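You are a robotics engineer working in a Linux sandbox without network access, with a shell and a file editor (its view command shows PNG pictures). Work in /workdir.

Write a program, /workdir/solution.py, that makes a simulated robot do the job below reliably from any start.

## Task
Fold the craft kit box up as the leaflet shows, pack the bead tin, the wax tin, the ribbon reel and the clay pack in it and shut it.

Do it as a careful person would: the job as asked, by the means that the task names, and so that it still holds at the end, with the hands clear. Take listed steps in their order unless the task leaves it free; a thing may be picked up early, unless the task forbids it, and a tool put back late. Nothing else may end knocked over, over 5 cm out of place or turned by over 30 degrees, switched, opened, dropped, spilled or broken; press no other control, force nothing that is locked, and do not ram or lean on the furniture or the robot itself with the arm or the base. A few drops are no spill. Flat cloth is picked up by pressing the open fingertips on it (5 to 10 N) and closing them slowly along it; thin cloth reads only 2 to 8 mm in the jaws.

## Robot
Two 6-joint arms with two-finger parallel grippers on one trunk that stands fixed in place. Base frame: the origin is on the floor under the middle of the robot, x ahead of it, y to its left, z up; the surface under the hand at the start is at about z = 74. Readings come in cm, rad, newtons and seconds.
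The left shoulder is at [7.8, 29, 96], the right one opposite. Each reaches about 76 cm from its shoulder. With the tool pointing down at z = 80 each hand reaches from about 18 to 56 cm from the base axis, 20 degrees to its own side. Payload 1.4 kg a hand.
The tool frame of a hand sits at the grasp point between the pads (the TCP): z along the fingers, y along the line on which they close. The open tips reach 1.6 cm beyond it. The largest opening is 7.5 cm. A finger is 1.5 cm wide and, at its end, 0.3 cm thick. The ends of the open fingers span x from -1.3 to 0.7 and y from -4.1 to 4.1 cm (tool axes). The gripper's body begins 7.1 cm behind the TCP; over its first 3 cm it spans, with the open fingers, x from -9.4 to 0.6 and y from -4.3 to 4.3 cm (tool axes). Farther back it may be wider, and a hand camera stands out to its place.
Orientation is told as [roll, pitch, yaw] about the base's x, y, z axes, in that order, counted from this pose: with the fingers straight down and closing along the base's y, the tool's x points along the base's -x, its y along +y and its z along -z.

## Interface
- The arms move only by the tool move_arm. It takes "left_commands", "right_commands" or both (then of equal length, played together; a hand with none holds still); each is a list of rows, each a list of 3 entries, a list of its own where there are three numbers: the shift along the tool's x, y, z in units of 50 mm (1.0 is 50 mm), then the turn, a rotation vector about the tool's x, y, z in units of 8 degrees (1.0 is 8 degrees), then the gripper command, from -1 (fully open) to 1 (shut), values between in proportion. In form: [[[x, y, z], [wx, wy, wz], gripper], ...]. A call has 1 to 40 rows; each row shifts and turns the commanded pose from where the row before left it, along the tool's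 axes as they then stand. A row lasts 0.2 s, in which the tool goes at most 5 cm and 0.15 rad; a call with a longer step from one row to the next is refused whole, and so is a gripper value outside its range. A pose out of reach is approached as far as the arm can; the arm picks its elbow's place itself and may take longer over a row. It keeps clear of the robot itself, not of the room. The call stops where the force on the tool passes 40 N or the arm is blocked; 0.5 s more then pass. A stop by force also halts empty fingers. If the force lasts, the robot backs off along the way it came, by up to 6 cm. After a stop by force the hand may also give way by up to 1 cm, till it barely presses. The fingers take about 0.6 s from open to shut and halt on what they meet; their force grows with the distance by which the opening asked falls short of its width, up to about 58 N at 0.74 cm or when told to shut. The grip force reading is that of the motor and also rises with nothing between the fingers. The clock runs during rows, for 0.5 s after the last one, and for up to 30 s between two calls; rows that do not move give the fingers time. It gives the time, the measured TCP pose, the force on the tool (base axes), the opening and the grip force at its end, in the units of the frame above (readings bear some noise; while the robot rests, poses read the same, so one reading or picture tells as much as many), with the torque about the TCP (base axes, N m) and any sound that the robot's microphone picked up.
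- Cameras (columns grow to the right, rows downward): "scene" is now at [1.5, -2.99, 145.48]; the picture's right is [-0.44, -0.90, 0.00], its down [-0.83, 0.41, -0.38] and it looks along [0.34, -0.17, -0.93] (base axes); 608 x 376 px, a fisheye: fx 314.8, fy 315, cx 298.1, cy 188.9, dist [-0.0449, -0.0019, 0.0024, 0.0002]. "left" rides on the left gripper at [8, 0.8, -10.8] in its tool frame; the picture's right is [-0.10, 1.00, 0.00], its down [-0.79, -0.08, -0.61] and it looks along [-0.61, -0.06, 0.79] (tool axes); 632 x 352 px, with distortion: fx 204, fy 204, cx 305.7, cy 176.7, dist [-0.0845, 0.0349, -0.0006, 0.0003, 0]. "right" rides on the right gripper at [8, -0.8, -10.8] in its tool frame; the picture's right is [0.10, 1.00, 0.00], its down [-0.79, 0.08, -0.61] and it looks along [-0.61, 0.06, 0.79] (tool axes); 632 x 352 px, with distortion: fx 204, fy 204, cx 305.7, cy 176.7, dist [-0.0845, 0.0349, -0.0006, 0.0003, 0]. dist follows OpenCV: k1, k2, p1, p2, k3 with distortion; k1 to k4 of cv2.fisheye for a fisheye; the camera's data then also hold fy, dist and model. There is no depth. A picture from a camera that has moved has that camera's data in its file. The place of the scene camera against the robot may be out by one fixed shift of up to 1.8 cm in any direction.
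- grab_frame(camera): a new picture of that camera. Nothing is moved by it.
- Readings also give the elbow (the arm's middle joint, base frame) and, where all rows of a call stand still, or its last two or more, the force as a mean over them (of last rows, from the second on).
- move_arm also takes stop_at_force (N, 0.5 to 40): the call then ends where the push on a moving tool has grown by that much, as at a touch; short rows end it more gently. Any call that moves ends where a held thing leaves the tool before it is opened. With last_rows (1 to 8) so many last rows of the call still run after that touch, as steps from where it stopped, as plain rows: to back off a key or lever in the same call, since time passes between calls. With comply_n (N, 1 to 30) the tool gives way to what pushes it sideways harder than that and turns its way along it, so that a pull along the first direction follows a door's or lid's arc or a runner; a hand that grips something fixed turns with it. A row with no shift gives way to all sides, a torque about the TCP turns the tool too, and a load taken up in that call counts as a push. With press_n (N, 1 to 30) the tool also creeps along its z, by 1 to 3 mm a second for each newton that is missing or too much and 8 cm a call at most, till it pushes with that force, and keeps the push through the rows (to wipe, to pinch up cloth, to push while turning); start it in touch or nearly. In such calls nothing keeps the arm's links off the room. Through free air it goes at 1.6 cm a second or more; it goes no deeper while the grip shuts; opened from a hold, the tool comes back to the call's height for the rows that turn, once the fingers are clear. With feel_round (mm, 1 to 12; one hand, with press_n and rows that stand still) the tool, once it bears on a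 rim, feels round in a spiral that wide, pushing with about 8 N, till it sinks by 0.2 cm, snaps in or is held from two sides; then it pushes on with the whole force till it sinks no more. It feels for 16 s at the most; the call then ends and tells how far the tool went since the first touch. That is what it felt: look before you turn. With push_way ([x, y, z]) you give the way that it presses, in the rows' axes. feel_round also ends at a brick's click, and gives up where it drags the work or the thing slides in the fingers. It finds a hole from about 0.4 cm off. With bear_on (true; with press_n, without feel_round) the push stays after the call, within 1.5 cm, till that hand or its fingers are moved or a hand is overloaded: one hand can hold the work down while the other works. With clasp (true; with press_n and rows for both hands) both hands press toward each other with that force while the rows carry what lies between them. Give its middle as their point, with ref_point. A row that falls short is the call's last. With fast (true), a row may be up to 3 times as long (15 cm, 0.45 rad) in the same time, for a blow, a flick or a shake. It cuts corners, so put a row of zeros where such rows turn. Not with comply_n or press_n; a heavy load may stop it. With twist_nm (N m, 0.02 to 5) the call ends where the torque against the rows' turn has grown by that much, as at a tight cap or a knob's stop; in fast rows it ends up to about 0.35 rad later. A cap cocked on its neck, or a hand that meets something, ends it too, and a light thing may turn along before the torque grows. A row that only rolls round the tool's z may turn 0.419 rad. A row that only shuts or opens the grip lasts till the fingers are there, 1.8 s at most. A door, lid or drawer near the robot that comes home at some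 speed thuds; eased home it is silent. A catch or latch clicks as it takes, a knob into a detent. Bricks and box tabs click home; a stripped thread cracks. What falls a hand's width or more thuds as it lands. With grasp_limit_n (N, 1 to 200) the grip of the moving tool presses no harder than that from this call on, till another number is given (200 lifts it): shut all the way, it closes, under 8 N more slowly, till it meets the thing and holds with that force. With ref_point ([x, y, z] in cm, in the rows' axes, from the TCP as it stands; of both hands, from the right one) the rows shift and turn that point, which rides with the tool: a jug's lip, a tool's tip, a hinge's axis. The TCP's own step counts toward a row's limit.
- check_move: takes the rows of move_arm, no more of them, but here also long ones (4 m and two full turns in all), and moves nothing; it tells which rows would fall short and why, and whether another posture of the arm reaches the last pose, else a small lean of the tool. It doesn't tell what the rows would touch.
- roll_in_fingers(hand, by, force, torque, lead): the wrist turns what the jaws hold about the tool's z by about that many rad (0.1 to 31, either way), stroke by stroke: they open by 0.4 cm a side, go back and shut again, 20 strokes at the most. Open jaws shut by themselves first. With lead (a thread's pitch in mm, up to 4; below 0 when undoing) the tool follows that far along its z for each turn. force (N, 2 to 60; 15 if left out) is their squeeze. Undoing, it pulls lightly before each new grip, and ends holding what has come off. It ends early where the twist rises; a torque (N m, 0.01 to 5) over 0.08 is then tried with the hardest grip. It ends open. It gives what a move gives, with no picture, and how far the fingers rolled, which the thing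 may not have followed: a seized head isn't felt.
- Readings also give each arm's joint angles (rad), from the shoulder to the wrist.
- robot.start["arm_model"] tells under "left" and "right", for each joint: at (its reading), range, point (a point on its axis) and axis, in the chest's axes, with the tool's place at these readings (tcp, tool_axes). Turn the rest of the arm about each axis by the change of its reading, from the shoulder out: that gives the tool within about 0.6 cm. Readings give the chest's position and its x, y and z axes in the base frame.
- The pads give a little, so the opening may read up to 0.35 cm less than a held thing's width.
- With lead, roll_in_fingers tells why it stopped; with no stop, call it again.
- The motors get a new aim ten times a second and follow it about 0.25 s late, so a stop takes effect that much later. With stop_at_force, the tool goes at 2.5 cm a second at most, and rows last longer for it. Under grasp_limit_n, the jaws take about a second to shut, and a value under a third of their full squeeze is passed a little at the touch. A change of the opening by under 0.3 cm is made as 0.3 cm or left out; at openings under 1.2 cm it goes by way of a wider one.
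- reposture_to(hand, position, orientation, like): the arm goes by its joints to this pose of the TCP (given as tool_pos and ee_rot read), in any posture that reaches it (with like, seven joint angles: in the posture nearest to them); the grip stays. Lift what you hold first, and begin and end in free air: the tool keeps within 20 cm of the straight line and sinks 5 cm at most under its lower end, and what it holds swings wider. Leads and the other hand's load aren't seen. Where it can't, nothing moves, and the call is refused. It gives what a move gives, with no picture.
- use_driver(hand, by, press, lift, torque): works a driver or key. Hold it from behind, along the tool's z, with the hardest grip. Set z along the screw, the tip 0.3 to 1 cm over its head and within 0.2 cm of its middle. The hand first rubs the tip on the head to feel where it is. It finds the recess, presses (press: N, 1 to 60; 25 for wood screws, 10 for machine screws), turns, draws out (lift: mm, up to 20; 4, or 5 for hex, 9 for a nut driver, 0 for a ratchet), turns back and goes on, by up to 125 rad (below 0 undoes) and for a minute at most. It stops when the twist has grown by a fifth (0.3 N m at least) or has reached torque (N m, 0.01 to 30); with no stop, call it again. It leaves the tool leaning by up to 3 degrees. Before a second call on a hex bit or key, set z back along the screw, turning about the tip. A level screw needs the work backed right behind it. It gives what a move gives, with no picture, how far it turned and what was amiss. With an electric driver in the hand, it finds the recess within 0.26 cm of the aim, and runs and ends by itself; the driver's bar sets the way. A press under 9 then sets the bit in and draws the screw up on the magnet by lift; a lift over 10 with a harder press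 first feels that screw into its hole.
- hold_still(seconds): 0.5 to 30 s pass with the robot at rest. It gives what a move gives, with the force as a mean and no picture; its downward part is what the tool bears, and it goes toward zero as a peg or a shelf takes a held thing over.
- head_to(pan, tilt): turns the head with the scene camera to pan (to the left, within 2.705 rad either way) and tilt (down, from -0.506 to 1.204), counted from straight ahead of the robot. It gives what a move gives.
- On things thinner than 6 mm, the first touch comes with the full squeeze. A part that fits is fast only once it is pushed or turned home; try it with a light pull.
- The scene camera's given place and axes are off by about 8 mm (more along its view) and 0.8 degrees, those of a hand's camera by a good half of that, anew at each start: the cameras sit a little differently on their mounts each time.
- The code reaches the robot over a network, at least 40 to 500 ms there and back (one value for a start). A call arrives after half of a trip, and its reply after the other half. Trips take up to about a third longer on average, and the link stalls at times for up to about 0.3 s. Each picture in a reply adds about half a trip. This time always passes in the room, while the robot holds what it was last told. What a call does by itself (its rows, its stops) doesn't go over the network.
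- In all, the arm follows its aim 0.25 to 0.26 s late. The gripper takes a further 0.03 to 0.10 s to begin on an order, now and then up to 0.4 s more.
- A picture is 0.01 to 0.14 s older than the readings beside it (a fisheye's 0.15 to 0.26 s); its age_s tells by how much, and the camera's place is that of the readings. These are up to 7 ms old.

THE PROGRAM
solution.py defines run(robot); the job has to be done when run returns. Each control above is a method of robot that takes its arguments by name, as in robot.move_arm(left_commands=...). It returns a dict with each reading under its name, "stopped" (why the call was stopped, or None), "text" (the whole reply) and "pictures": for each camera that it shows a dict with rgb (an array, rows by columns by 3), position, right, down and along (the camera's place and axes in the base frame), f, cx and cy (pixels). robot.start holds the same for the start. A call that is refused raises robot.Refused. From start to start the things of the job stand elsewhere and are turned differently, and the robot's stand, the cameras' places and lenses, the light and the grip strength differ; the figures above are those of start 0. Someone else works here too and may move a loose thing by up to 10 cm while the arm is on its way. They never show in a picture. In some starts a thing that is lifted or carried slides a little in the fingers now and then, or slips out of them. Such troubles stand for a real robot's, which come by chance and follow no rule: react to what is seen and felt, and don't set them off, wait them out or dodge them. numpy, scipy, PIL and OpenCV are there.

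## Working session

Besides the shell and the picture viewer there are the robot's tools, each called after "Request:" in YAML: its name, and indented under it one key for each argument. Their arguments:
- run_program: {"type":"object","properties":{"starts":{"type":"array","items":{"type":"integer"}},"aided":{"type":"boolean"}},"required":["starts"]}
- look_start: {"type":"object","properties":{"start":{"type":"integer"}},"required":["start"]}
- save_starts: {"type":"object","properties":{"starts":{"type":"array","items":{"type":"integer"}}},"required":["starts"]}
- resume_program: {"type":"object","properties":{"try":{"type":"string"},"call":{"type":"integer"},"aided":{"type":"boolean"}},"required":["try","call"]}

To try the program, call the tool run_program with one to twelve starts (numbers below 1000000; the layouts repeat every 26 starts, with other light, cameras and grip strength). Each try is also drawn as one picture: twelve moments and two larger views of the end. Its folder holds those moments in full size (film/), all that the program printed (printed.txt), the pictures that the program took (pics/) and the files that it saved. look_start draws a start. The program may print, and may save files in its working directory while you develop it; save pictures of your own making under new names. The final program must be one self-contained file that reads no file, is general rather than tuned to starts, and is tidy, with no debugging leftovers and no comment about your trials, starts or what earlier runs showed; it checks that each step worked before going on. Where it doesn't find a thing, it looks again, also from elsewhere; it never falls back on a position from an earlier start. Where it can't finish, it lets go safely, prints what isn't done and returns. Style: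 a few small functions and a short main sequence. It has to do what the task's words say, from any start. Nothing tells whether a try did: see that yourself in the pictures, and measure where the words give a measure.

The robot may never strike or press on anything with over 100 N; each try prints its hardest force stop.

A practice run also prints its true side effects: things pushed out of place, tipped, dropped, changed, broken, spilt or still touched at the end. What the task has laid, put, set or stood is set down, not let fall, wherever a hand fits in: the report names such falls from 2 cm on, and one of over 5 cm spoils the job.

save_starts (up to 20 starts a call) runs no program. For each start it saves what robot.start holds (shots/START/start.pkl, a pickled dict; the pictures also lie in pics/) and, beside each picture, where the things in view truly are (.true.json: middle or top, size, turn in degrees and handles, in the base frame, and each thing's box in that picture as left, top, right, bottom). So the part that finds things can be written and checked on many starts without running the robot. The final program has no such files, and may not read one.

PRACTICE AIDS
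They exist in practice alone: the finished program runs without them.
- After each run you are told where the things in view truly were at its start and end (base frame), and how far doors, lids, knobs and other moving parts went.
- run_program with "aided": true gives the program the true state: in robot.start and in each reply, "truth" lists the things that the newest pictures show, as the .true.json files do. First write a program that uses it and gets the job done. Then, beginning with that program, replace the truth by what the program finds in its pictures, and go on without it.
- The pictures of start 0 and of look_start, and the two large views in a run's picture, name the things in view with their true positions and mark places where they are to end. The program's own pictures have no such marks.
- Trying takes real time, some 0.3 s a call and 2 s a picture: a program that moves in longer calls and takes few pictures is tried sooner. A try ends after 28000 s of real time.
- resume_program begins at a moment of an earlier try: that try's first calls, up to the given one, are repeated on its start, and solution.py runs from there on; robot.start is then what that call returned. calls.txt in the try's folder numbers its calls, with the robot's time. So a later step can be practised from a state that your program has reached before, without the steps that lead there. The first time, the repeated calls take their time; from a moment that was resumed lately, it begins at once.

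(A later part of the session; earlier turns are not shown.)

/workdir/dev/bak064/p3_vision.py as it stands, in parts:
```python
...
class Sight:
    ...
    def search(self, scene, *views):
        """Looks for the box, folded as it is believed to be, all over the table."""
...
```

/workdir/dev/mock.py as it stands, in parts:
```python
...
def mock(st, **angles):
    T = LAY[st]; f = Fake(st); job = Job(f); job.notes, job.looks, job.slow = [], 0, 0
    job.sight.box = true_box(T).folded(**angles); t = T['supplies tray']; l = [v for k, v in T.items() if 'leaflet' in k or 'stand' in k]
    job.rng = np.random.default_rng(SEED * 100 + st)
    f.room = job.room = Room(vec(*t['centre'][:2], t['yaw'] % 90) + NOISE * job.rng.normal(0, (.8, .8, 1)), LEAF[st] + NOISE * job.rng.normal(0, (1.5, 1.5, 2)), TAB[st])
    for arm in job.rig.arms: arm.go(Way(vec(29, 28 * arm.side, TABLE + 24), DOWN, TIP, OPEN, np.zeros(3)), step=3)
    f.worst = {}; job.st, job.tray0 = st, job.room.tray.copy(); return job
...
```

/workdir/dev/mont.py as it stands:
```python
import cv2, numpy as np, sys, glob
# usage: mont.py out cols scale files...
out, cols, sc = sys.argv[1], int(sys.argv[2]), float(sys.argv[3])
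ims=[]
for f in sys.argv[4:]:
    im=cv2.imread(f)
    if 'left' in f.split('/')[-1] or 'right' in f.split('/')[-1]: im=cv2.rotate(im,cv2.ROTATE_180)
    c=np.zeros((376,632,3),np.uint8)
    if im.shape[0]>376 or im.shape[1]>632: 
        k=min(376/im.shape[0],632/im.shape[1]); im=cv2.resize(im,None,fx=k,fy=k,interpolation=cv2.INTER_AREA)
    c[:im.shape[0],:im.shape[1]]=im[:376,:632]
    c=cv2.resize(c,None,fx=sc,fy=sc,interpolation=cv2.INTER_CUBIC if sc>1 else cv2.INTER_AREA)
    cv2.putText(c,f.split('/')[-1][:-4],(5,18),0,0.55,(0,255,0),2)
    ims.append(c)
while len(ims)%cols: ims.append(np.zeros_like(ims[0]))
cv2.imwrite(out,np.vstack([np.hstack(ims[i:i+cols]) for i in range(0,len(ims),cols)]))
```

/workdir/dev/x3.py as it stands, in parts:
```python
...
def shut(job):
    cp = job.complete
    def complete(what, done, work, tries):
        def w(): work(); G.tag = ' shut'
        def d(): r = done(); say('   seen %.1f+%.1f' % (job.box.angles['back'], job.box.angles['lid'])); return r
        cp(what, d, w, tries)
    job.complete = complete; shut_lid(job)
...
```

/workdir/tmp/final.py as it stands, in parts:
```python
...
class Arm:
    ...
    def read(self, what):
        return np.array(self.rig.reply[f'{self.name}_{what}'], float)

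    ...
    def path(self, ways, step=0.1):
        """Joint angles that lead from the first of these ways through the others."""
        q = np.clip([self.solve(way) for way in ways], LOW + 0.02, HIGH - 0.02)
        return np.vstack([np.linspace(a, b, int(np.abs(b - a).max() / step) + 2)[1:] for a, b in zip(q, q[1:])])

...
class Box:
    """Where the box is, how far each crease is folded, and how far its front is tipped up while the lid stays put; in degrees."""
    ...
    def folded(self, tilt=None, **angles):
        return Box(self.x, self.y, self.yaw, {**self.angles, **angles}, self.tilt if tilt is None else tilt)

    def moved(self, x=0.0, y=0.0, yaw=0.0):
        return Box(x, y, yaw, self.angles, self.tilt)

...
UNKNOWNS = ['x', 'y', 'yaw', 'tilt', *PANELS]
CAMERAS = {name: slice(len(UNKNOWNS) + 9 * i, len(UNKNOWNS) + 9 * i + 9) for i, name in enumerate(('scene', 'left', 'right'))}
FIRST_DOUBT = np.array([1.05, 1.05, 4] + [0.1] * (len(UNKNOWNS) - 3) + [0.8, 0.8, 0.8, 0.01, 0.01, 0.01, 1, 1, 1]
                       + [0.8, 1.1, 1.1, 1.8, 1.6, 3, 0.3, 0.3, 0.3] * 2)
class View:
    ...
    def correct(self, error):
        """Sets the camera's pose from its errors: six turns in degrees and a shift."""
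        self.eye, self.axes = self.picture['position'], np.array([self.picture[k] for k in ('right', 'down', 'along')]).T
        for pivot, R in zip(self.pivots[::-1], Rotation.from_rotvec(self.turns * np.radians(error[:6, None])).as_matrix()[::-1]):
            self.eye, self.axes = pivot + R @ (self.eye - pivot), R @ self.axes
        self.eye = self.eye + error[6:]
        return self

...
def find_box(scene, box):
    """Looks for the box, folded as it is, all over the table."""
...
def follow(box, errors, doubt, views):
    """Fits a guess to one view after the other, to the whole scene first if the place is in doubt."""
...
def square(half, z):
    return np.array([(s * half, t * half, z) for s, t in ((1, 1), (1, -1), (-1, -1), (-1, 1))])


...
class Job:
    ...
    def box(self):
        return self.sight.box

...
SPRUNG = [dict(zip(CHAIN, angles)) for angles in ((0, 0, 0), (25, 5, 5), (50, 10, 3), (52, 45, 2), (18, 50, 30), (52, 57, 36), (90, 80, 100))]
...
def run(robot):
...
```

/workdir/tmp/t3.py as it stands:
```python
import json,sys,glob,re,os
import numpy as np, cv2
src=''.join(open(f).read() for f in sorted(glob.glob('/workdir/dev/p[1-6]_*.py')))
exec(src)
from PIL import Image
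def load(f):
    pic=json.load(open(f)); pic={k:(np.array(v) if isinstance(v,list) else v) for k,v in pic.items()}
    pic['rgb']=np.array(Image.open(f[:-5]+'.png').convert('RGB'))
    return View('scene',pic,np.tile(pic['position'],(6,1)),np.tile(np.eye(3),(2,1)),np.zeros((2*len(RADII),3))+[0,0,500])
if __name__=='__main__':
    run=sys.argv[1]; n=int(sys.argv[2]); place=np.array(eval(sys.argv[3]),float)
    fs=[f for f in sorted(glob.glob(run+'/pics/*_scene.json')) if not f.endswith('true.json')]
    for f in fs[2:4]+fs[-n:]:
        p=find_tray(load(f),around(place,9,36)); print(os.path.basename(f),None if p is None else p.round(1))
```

View /workdir/tmp/c2.png

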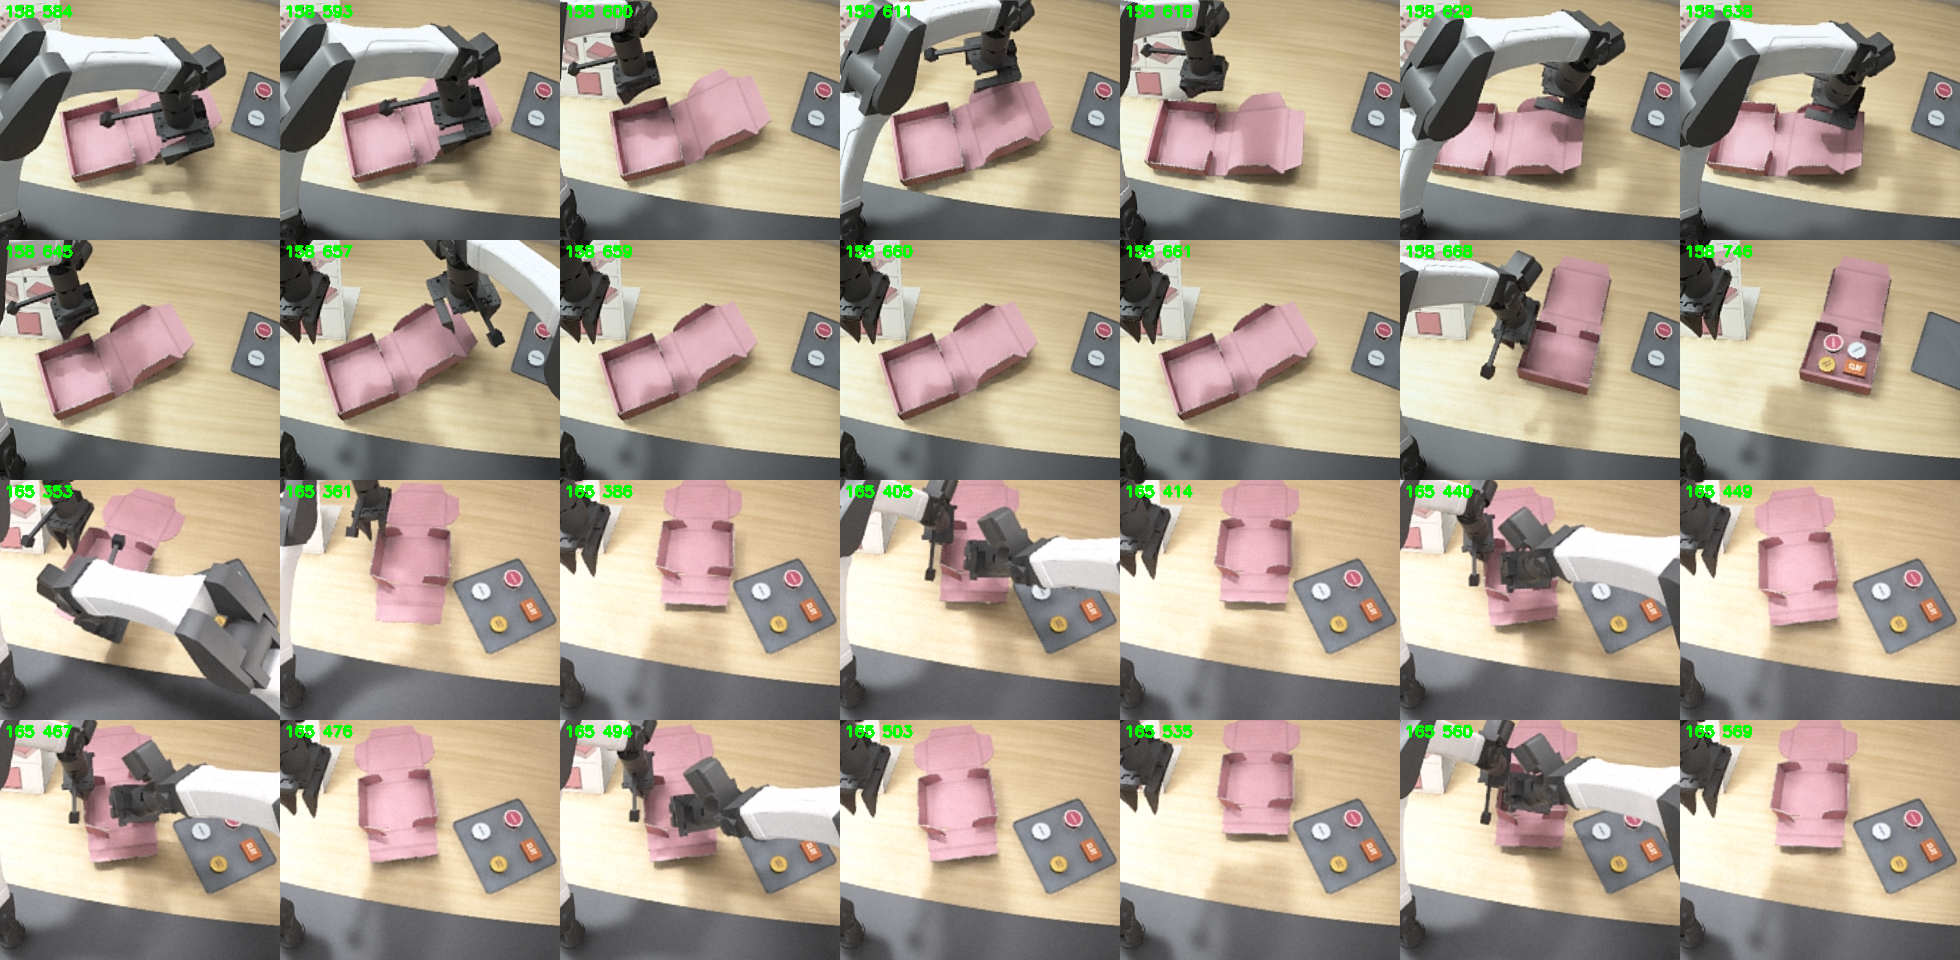

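```bash
cd /workdir; cat dev/p5_2ears.py; sed -n '/^def raise_flap/,$p' dev/p5_1flaps.py; grep -n "^def \|^class " dev/p5_1flaps.py
```

```text
# ---------------------------------------------------------------- the ears

# Each ear with its side (1 left) and its end of the box (1 back).
EARS = {'left front ear': (1, -1), 'left back ear': (1, 1), 'right back ear': (-1, 1), 'right front ear': (-1, -1)}


def leant(towards, degrees):
    return Rotation.from_rotvec(np.cross(Z, towards) * np.radians(degrees)).as_matrix()


@lru_cache
def ear_sweeps(s, e):
    """The shut fingers push an ear round by its foot; pushed higher up, it would tip its wall in and jam."""
    angles = np.radians([0, 25, 50, 75, 100, 125])
    outward = np.array([(e * np.sin(a), s * np.cos(a), 0) for a in angles])
    path = [vec(e * (7.32 + 4 * np.cos(a)), s * (8.9 - 3.2 * np.sin(a)), 1.5 + 0.4 * np.sin(min(a, 1.57))) for a in angles] + 0.6 * outward
    start, blade = path[0] + 2.8 * outward[0], np.array(list(product((-0.8, 3.6), (-1.25, 1.25), [3.6])))
    spots = [(start + 6 * Z, 0, 0), (start, 0, 0), *zip(path, range(6), (0, 3, 4, 4, 4, 3)), (path[3], 3, 0), (path[2], 2, 0), (path[2] + 6 * Z, 2, 0)]
    options = []
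    for leans in ((0, 0), (15, 0), (30, 0), (15, 15), (30, 15), (30, 30)):
        leaning = np.array([leant(n, lean) for n, lean in zip(outward, np.interp(angles, (0.9, 1.8), leans))])
        for spin, (pitch, heading) in product(range(0, 360, 30), [(0, 0), *product((15, 30), range(0, 360, 60))]):
            R = leaning @ pose(pitch, yaw=spin - heading, heading=heading)
            ahead = np.maximum(-np.einsum('aij,bj,ai->ab', R, blade, outward).min(1), 0)
            if (cost := ahead @ (18, 18, 12, 3, 1, 8) + 0.1 * (sum(leans) + pitch)) < 30:
                options.append((cost, [Box(0, 0, 0).way(at, R[i], 0, -push * outward[i]) for at, i, push in spots], (spin, pitch, heading, leans)))
    return Moves(options)


@lru_cache
def ear_presses(s, e):
    """The open jaws slide along the side wall and shut the ear against it, so that it springs back to a right angle."""
    outline = np.array([(x, 0, h) for h in np.arange(0, 5, 0.25) for x in (-1, 1 + h)])
    steps = [(-4, 3.6, 6.4, 8), (-4, 3.6, 6.4, 1.7), (0, 3.6, 6.4, 1.6), (2.4, 3.3, 5.6, 1.5), (3.6, 2.4, 3.4, 1.5), (4.5, 1.5, 1.9, 1.5),
             (5, 1.35, 1.5, 1.5), (3, 3, 4.6, 1.5), (-1, 3.6, 6, 1.5), (-2, 3.6, 6, 8)]
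    options = []
    for flip, pitch in product((0, 180), range(-40, 41, 10)):
        edge = outline @ pose(pitch, yaw=flip).T
        lead = (-e * edge[edge[:, 2] < 3.1, 0]).max()
        options.append((4 * lead, [Box(0, 0, 0).way(vec(e * (7.32 - along + lead), s * (8.8 - inside + width / 2), z), pose(pitch, yaw=flip), width)
                                   for along, inside, width, z in steps], (flip, pitch)))
    return Moves(options)


def push_ear(job, ear, plan, guesses):
    ways = job.approach(plan, alone=False)
    job.sight.expect(guesses=[{ear: a} for a in guesses], place=0.4, **{ear: 9, SIDES[EARS[ear][0]]: 3})
    plan.arm.go(*ways[:7], still=2 * (ways[0].width > 0), grasp_limit_n=200)
    plan.arm.go(*ways[7:])
    job.look(plan.arm)


def ear_parts(box, ear):
    s, e = EARS[ear]
    return [ear_sweeps(s, e)] * bool(box.angles[ear] <= 45) + [ear_presses(s, e)], wall_grips(box.moved(), [-s], (-3, 0, 3), (5, 20), push=12)


def fold_ear(job, ear):
    def work():
        parts, grips = ear_parts(job.box, ear)
        hold, *plans = job.arrange(*parts, helper=grips)
        job.take(hold)
        if job.box.angles[ear] <= 45:
            push_ear(job, ear, plans[0], range(-10, 90, 15))
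        if job.box.angles[ear] > 45:
            push_ear(job, ear, plans[-1], range(40, 110, 15))
            job.overfolds[ear] += 1
        else:
            job.blame()
        job.let_go(hold.arm)
        job.sight.expect(place=0.4, **{SIDES[hold.notes[0]]: 3})

    job.complete(f'the {ear} is not folded in', lambda: job.box.angles[ear] >= 84 - 4 * job.overfolds[ear], work, 9)


def fold_ears(job):
    ears = [ear for ear in EARS if job.box.angles[ear] < 84 - 4 * job.overfolds[ear] or not job.overfolds[ear]]
    while ears:
        ears.sort(key=lambda ear: -share_out(job.rig, job.room, job.box, *ear_parts(job.box, ear))[0])
        fold_ear(job, ears.pop())
def raise_flap(job, flap, least):
    """Folds a flap up till it stays at this angle; the tuck's angle is only seen well from a hand near by."""
    def up():
        return job.box.angles[flap] >= least - 4 * job.overfolds[flap] and (flap != 'tuck' or job.busy())

    def work():
        plan, = job.arrange(pincers(job.box.moved(), flap), shapes=[job.box.folded(0, back=0)] * ('side' not in flap))
        job.approach(plan)
        if up():
            return
        pincer, angle = Pincer(job.box, flap, *plan.notes), job.box.angles[flap]
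        guesses = [{**rest, flap: a} for rest in job.box.rests() for a in range(0, 100, 15)]
        job.sight.expect(guesses=guesses, place=0.5, tilt=3 * ('side' not in flap), back=3 * ('side' not in flap), **{flap: 9})
        if angle < 50:
            catch(plan.arm, pincer, max(angle, 0))
        else:
            overfold(plan.arm, pincer)
            job.overfolds[flap] += 1

    job.complete(f'the {flap} is not up', up, work, 20)


def raise_flaps(job, flaps, least):
    for flap in sorted(flaps, key=lambda flap: share_out(job.rig, job.room, job.box, [pincers(job.box.moved(), flap)])[0]):
        raise_flap(job, flap, least)


def fold_lid_flaps(job):
    """The wings are checked again after the tuck, since the hand works close by them."""
    raise_flaps(job, WINGS, 90)
    raise_flap(job, 'tuck', 38)
    for wing in WINGS:
        job.park(*job.rig.arms)
        job.sight.expect(guesses=[{}, {wing: 45}, {wing: 70}], **{wing: 6})
        raise_flap(job, wing, 88)
11:class Pincer:
40:def pincers(box, flap):
52:def catch(arm, pincer, angle, squeeze=16, top=40, gap=1.0, pull=4):
70:def overfold(arm, pincer):
85:def release(arm, pincer, behind, press):
93:def raise_flap(job, flap, least):
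115:def raise_flaps(job, flaps, least):
120:def fold_lid_flaps(job):
```

```bash
cd /workdir; P=runs/078_start165/pics; python3 dev/mont.py tmp/m.png 4 0.78 $P/198_scene.png $P/205_left.png $P/208_left.png $P/211_left.png $P/214_left.png $P/226_left.png $P/230_left.png $P/242_left.png $P/246_left.png $P/258_left.png $P/261_left.png $P/273_left.png $P/275_scene.png $P/332_left.png $P/386_scene.png $P/393_left.png
```

```text
(no output)
```

View /workdir/tmp/m.png

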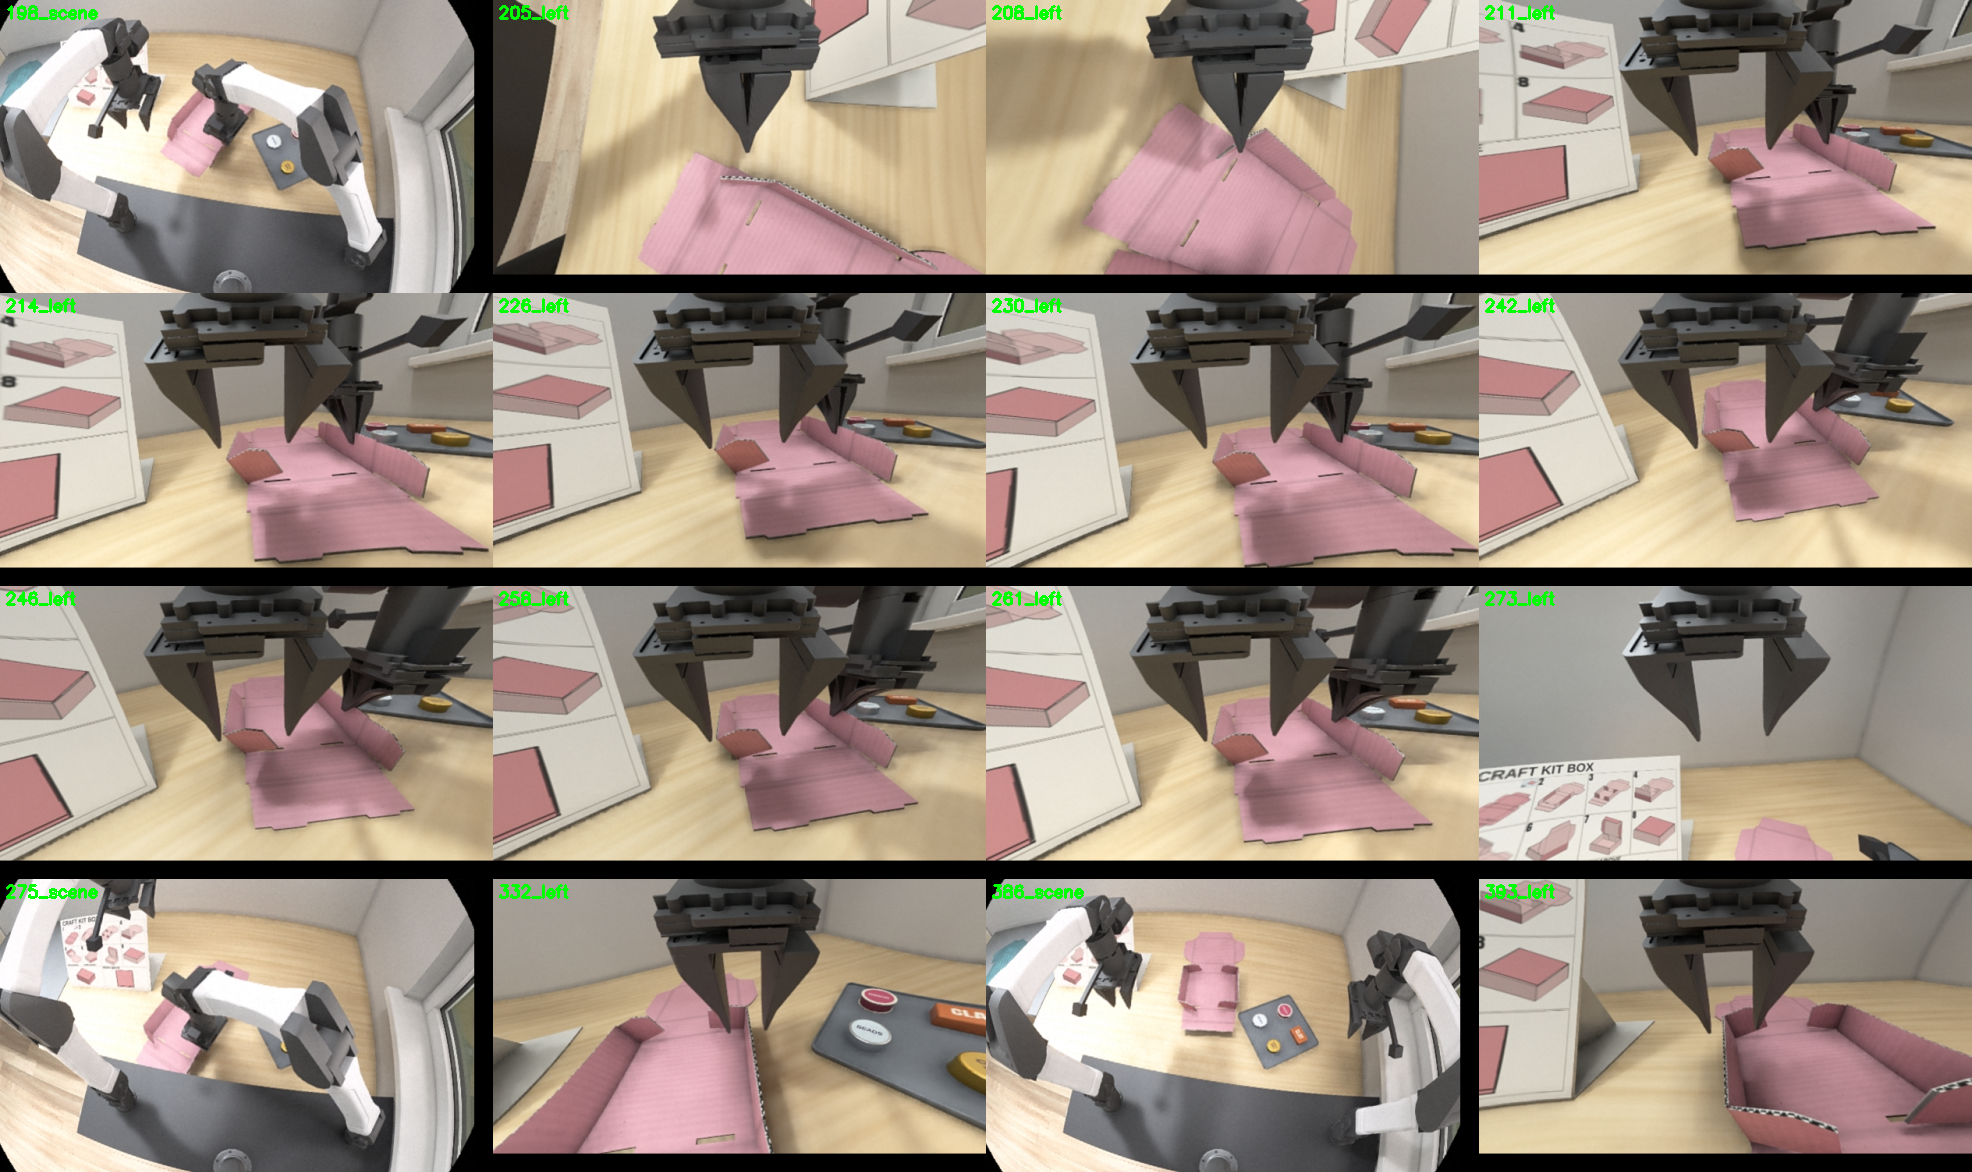

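```bash
cd /workdir
P=runs/078_start158/pics; python3 dev/mont.py tmp/m.png 3 0.8 $P/648_right.png $P/656_right.png $P/657_scene.png $P/659_scene.png $P/663_left.png $P/678_right.png; sed -n 1,92p dev/p5_1flaps.py; grep -h -E "tuck" runs/07[0-4]_start*/log.txt | head -5 | cut -c1-260
```

```text
# ---------------------------------------------------------------- flaps: the sides, the lid's wings and its tuck

# The middle of each flap's crease, the heading from there to its free edge, and its length.
FLAPS = {'left side': ((0, 8.65), 90, 4.8), 'right side': ((0, -8.65), -90, 4.8),
         'left wing': ((21.3, 8.2), 90, 3.9), 'right wing': ((21.3, -8.2), -90, 3.9), 'tuck': ((26.75, 0), 0, 4.05)}
WINGS, PRESS = ('left wing', 'right wing'), 24


class Pincer:
    """Open jaws across a crease: the inner finger pins the card, the outer one works the flap."""

    def __init__(self, box, flap, shift, flip, slant):
        (u, v), heading, self.length = FLAPS[flap]
        self.box, self.flap, self.flip, self.slant, self.axes = box.folded(tilt=0), flap, flip, slant, turn(2, heading)
        self.crease = vec(u, v, 0) + shift * self.axes[:, 1]

    def way(self, behind, z, tilt, width, press=0.0, pull=0.0):
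        """The inner finger is so far behind the crease, and the hand is tilted so that the outer finger rises.

        A slanted hand is skewed, so that the finger meets the card's edge with its low corner."""
        R = self.axes @ turn(1, -tilt) @ turn(2, (90 - 6 * np.sign(self.slant)) * self.flip) @ turn(1, -self.slant)
        return self.box.way(self.crease + self.axes @ vec(-behind, 0, z), R, width, self.axes @ vec(-pull, 0, -press), finger(width, self.flip))

    def descent(self, behind, tilt, slope=None):
        """Ways down onto the card; a lid that stands up at this slope is taken down round its crease."""
        slope = 0 if 'side' in self.flap else self.box.angles['back'] if slope is None else slope
        ways = [(self.way(behind, z, tilt, OPEN), share * slope) for z, share in ((7 - slope / 12, 1), (1.3, 1), (1.3, 0.5), (1.3, 0))]
        return [way._replace(at=self.box.folded(tilt=-angle).world(self.box.local(way.at))) for way, angle in ways]

    def behind(self, arm):
        return (self.crease - self.box.local(arm.point(finger(arm.width(), self.flip)))) @ self.axes[:, 0]

    def narrowest(self, behind, tilt):
        """The tuck holds the lid shut by its spring, so it must not be folded much beyond a right angle."""
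        return (self.flap == 'tuck') * ((behind - 0.7) * np.cos(np.radians(tilt)) + 4 * np.sin(np.radians(tilt)))


def pincers(box, flap):
    options = []
    for notes in product((0, -2, 2, -4, 4)[:3 if 'wing' in flap else 5], (1, -1), range(-20, 41, 10)):
        pincer, near = Pincer(box, flap, *notes), 6.5 - FLAPS[flap][2]
        ways = [pincer.descent(near, -2)[0], pincer.way(near, 0.3, -2, OPEN, PRESS), pincer.way(near, 0.3, 40, 6, PRESS, 3),
                pincer.way(4.8, 0.3, 38, 2, PRESS)]
        options.append((abs(notes[0]) + abs(notes[2]) * 0.35, ways, notes))
    standing = [panel for panel in WALLS if 'side' not in flap and panel not in (flap, 'lid', 'back') and box.angles[panel] > 30]
    lid_down = box.folded(back=0, tilt=max(box.tilt, box.angles['back']))
    return Moves(options, standing and (lambda balls: lid_down.distance(balls[:, 1:], standing) - 0.8 * (flap == 'tuck')))


def catch(arm, pincer, angle, squeeze=16, top=40, gap=1.0, pull=4):
    """Squeezes the edge of a low flap towards its crease and tilts the hand, so that the flap comes up with it."""
    way, length, a = pincer.way, pincer.length, np.radians(angle)
    behind = min(OPEN - gap - length * np.cos(a), length + 0.3)
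    arm.go(*pincer.descent(behind, -2.3), way(behind, 0.3, -2.3, OPEN, PRESS), step=1.3, grasp_limit_n=200)
    arm.go(arm.way._replace(width=OPEN - gap - 1.6), step=9, still=3, grasp_limit_n=squeeze)
    behind, reach, ways = pincer.behind(arm), np.clip(arm.width() - length * np.cos(a), 0.5, 5), []
    for tilt in np.linspace(0, top, 5)[1:]:
        t, least = np.radians(tilt), pincer.narrowest(behind, tilt)
        width = max(reach * np.cos(t) + np.sqrt(max(length ** 2 - (length * np.sin(a) + reach * np.sin(t)) ** 2, 0)), least)
        ways.append(way(behind, 0.3, tilt, width, PRESS, pull)._replace(width=max(width - 1.2, least)))
    least = pincer.narrowest(behind, 35)
    with suppress(Slipped):
        arm.go(*ways, step=0.5)
        arm.go(way(behind, 0.3, 35, max(least, 1.8), PRESS, pull)._replace(width=least), step=0.6, still=3)
    release(arm, pincer, behind, PRESS / 2)


def overfold(arm, pincer):
    """Folds a standing flap far over, since it springs back by two fifths; a wing is laid right down."""
    way, behind, flat = pincer.way, 4.9, 'wing' in pincer.flap
    press = 20 if flat else PRESS
    astride = [*pincer.descent(3.3, 4)[:2], pincer.descent(behind, 4)[1], *pincer.descent(behind, 15)[2:]]
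    arm.go(*astride, way(behind, 0.3, 16, OPEN, press), step=1.3, grasp_limit_n=200 if flat else 18)
    if flat:
        level = way(behind, 0.3, 0, 2.5, press)
        arm.go(way(behind, 0.3, 28, 5.5, press), way(behind, 0.3, 28, 3.6, press), way(behind, 0.3, 20, 2.6, press),
               level._replace(at=level.at + level.R @ (TIP - level.off), off=TIP), way(behind, 0.3, 25, 2.6, 0.7 * press), step=0.5)
    else:
        arm.go(way(behind, 0.3, 35, 5, press), way(behind, 0.3, 35, 2.5, press)._replace(width=0), step=0.6, still=3)
    release(arm, pincer, behind, 0.7 * press)


def release(arm, pincer, behind, press):
    """Lets a flap spring back slowly; let go at once, it would swing past its rest."""
    way, width = pincer.way, max(arm.width(), 2.6)
    arm.go(way(behind, 0.3, 28, width, press), step=1.5, grasp_limit_n=200)
    arm.go(*(way(behind, 0.3, tilt, max(wider, width), press) for tilt, wider in ((28, 4.6), (22, 6), (20, OPEN))), step=0.3)
    arm.go(way(behind, 1, 20, OPEN), *pincer.descent(behind, 10, 30)[2::-1], step=2)


== tuck c433 t1036 real 1545
 tucked c545 #128 34.6,8.1,81.9 [34.6 7.7 y82] L82 tk108
== tuck c435 t1102 real 1607
 tucked c531 #123 40.2,10.1,88.9 [40.0 9.6 y89] L81 tk110
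== tuck c463 t1113 real 1681
```

View /workdir/tmp/m.png

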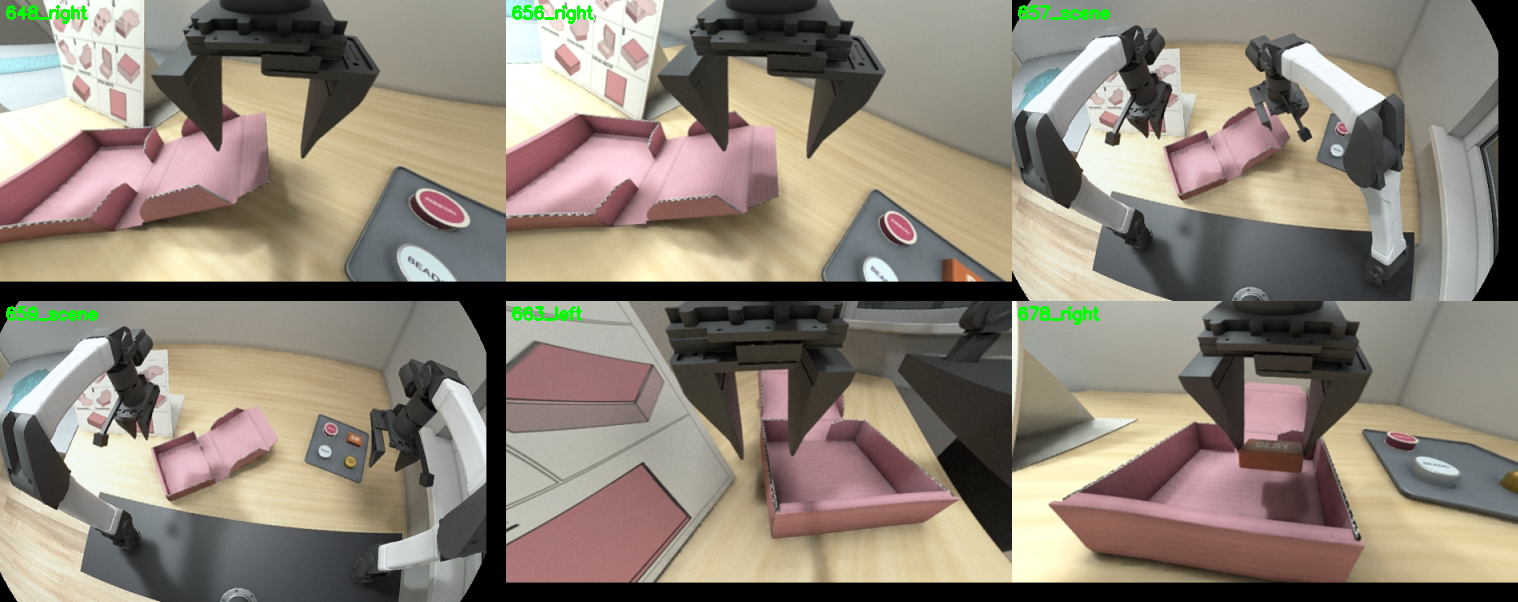

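```bash
cd /workdir; sed -n '/^def follow/,/^class Sight/p' dev/p3_vision.py; sed -n '/^def find_box/,/^def [a-z_]*(/p' dev/p3_vision.py | head -24; grep -n "OPENBOX" dev/*.py | head -2 | cut -c1-300; sed -n '/def rests/,/^$/p' dev/p2_model.py; python3 -c "
from PIL import Image; import glob
print(Image.open(glob.glob('/workdir/runs/078_start158/film/11_*')[0]).size)"
```

```text
def follow(box, errors, doubt, views):
    """Fits a guess to one view after the other, to the whole scene first if the place is in doubt."""
    support = seen = 0
    for view in sorted(views, key=lambda view: (view.camera == 'scene') != (doubt[0, 0] > 1)):
        drift = np.zeros(len(doubt))
        drift[CAMERAS[view.camera]] = (view.camera != 'scene') * vec(0.03, 0.03, 0.03, 0.2, 0.2, 0.2, 0.12, 0.12, 0.12)
        found = fit(box, errors, doubt + np.diag(drift ** 2), view)
        support += found.support
        if found.share > 0.55 and found.support > 5:
            seen, (box, errors, doubt) = seen + 1, found[2:]
    return Belief(support, seen, box, errors, doubt)


class Sight:
def find_box(scene, box):
    """Looks for the box, folded as it is, all over the table."""
    points, out, _, rim = seen_edges(box.moved().frames(), Overhead(scene.picture))
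    points, out = points[rim][::4], unit(out[rim][::4])
    place, _ = locate([(scene, scene.pinkness())], np.vstack([points - 1.2 * out, points - 3.5 * out]), points + 1.5 * out,
                      [(18, 62), (-10, 38), (box.yaw - 120, box.yaw + 130)], (2, 2, 10))
    return box.moved(*place)


def follow(box, errors, doubt, views):
dev/mock.py:74:OPENBOX = {**DONE, 'back': 32, 'left wing': 92, 'right wing': 92, 'tuck': 48}
    def rests(self):
        """Once its back is creased, the box rests either on its base or on its lid."""
        slope = self.tilt + self.angles['back']
        return [dict(tilt=0, back=slope), dict(tilt=slope, back=0)] if 15 < slope < 45 else [{}]

(640, 400)
```

```bash
cd /workdir; grep -n "^DONE" dev/mock.py | cut -c1-260; cat > tmp/t5.py <<'E'
import sys,re
sys.argv=sys.argv[:1]+sys.argv[1:]
exec(open('/workdir/tmp/t3.py').read().split("if __name__")[0])
src=open('/workdir/dev/mock.py').read()
DONE=eval(re.search(r'^DONE = (.*)$',src,re.M).group(1))
def doubt_with(d,**k):
    return d+np.diag(np.square([k.get(n,0) for n in UNKNOWNS]+[0]*27))
def job(run):
    ids=sorted(int(os.path.basename(f).split('_')[0]) for f in glob.glob(run+'/pics/*_scene.json') if 'true' not in f)
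    trip=[i for i in ids if i+1 in ids and i+2 in ids and i>300]
    if not trip: return run+' no triple'
    v=load(f'{run}/pics/{trip[0]:03d}_scene.json')
    # the camera's errors from the first picture of the flat blank
    v0=load(f'{run}/pics/010_scene.json')
    b0=follow(find_box(v0,Box(0,0,0)),np.zeros(len(FIRST_DOUBT)),np.diag(FIRST_DOUBT**2),[v0])
    shape=Box(0,0,0).folded(**{**DONE,'back':25,'left wing':92,'right wing':92,'tuck':45})
    v.correct(b0.errors[CAMERAS['scene']])
    cands=[find_box(v,shape.moved(0,0,y)) for y in (0,180)]
    d=doubt_with(b0.doubt,x=1,y=1,yaw=4,back=6,tuck=20,**{'left wing':5,'right wing':5})
    b=max((follow(c.folded(back=k),b0.errors,d,[v]) for c in cands for k in (15,30)),key=lambda b:b.support)
    d=doubt_with(b.doubt,x=0.2,y=0.2,yaw=0.8,tuck=6,back=3)
    out=[follow(b.box.folded(tuck=t),b.errors,d,[v]) for t in (5,30,55)]
    best=max(out,key=lambda b:b.support)
    return f"{run[5:]} pic {trip[0]} best tuck {best.box.angles['tuck']:.0f} back {best.box.angles['back']:.0f} | "+'  '.join(f"t{o.box.angles['tuck']:.0f} s{o.support:.0f}" for o in out)
from multiprocessing import Pool
with Pool(2) as p:
    for line in p.imap(job,sorted(glob.glob('runs/07[578]_start*'))): print(line,flush=True)
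E
time timeout 400 python3 tmp/t5.py
```

```text
73:DONE = dict(front=90, top=80, inner=100, **{k: 88 for k in [*EARS, *SIDES.values()]})
075_start130 pic 560 best tuck 53 back 24 | t5 s31  t44 s34  t53 s35
075_start132 pic 446 best tuck 58 back 20 | t5 s24  t41 s30  t58 s30
075_start136 pic 454 best tuck 55 back 22 | t5 s24  t48 s30  t55 s32
075_start137 pic 450 best tuck 58 back 20 | t5 s27  t48 s33  t58 s34
runs/075_start139 no triple
075_start141 pic 462 best tuck 51 back 21 | t5 s28  t44 s34  t51 s35
075_start142 pic 514 best tuck 56 back 23 | t6 s28  t48 s34  t56 s36
075_start144 pic 469 best tuck 52 back 23 | t27 s21  t44 s25  t52 s26
075_start145 pic 536 best tuck 52 back 23 | t13 s23  t37 s24  t52 s25
075_start147 pic 660 best tuck 57 back 25 | t31 s29  t38 s31  t57 s32
075_start150 pic 454 best tuck 59 back 22 | t5 s21  t51 s26  t59 s28
075_start153 pic 472 best tuck 57 back 17 | t17 s25  t39 s28  t57 s29
077_start157 pic 444 best tuck 60 back 20 | t5 s21  t49 s25  t60 s28
077_start159 pic 453 best tuck 57 back 26 | t5 s26  t47 s32  t57 s34
077_start160 pic 554 best tuck 49 back 20 | t6 s27  t41 s32  t49 s33
runs/077_start161 no triple
077_start162 pic 555 best tuck 57 back 18 | t18 s19  t34 s22  t57 s22
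077_start164 pic 519 best tuck 53 back 21 | t5 s24  t46 s31  t53 s32
077_start166 pic 429 best tuck 33 back 24 | t20 s29  t33 s33  t40 s31
077_start169 pic 565 best tuck 58 back 24 | t5 s29  t51 s35  t58 s37
077_start170 pic 496 best tuck 52 back 26 | t-1 s30  t38 s31  t52 s32
077_start171 pic 499 best tuck 32 back 20 | t4 s25  t32 s26  t55 s25
077_start176 pic 660 best tuck 59 back 23 | t24 s24  t33 s26  t59 s27
077_start177 pic 526 best tuck 34 back 24 | t2 s26  t34 s28  t57 s27
runs/078_start156 no triple
078_start158 pic 659 best tuck 3 back 21 | t3 s36  t18 s35  t27 s32
078_start163 pic 541 best tuck 53 back 21 | t5 s29  t46 s37  t53 s38
runs/078_start165 no triple
078_start168 pic 490 best tuck 53 back 25 | t6 s26  t45 s31  t53 s32
078_start172 pic 506 best tuck 55 back 24 | t5 s24  t47 s29  t55 s30
078_start174 pic 479 best tuck 55 back 23 | t5 s23  t48 s28  t55 s30
078_start175 pic 501 best tuck 54 back 20 | t5 s18  t46 s24  t54 s25
078_start178 pic 484 best tuck 60 back 19 | t5 s28  t52 s35  t60 s37
078_start179 pic 462 best tuck 49 back 18 | t7 s32  t42 s35  t49 s36
078_start180 pic 582 best tuck 53 back 23 | t5 s24  t46 s31  t53 s32
078_start181 pic 519 best tuck 54 back 26 | t-2 s32  t39 s34  t54 s35
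real	0m54.618s
user	1m41.640s
sys	0m4.047s
```

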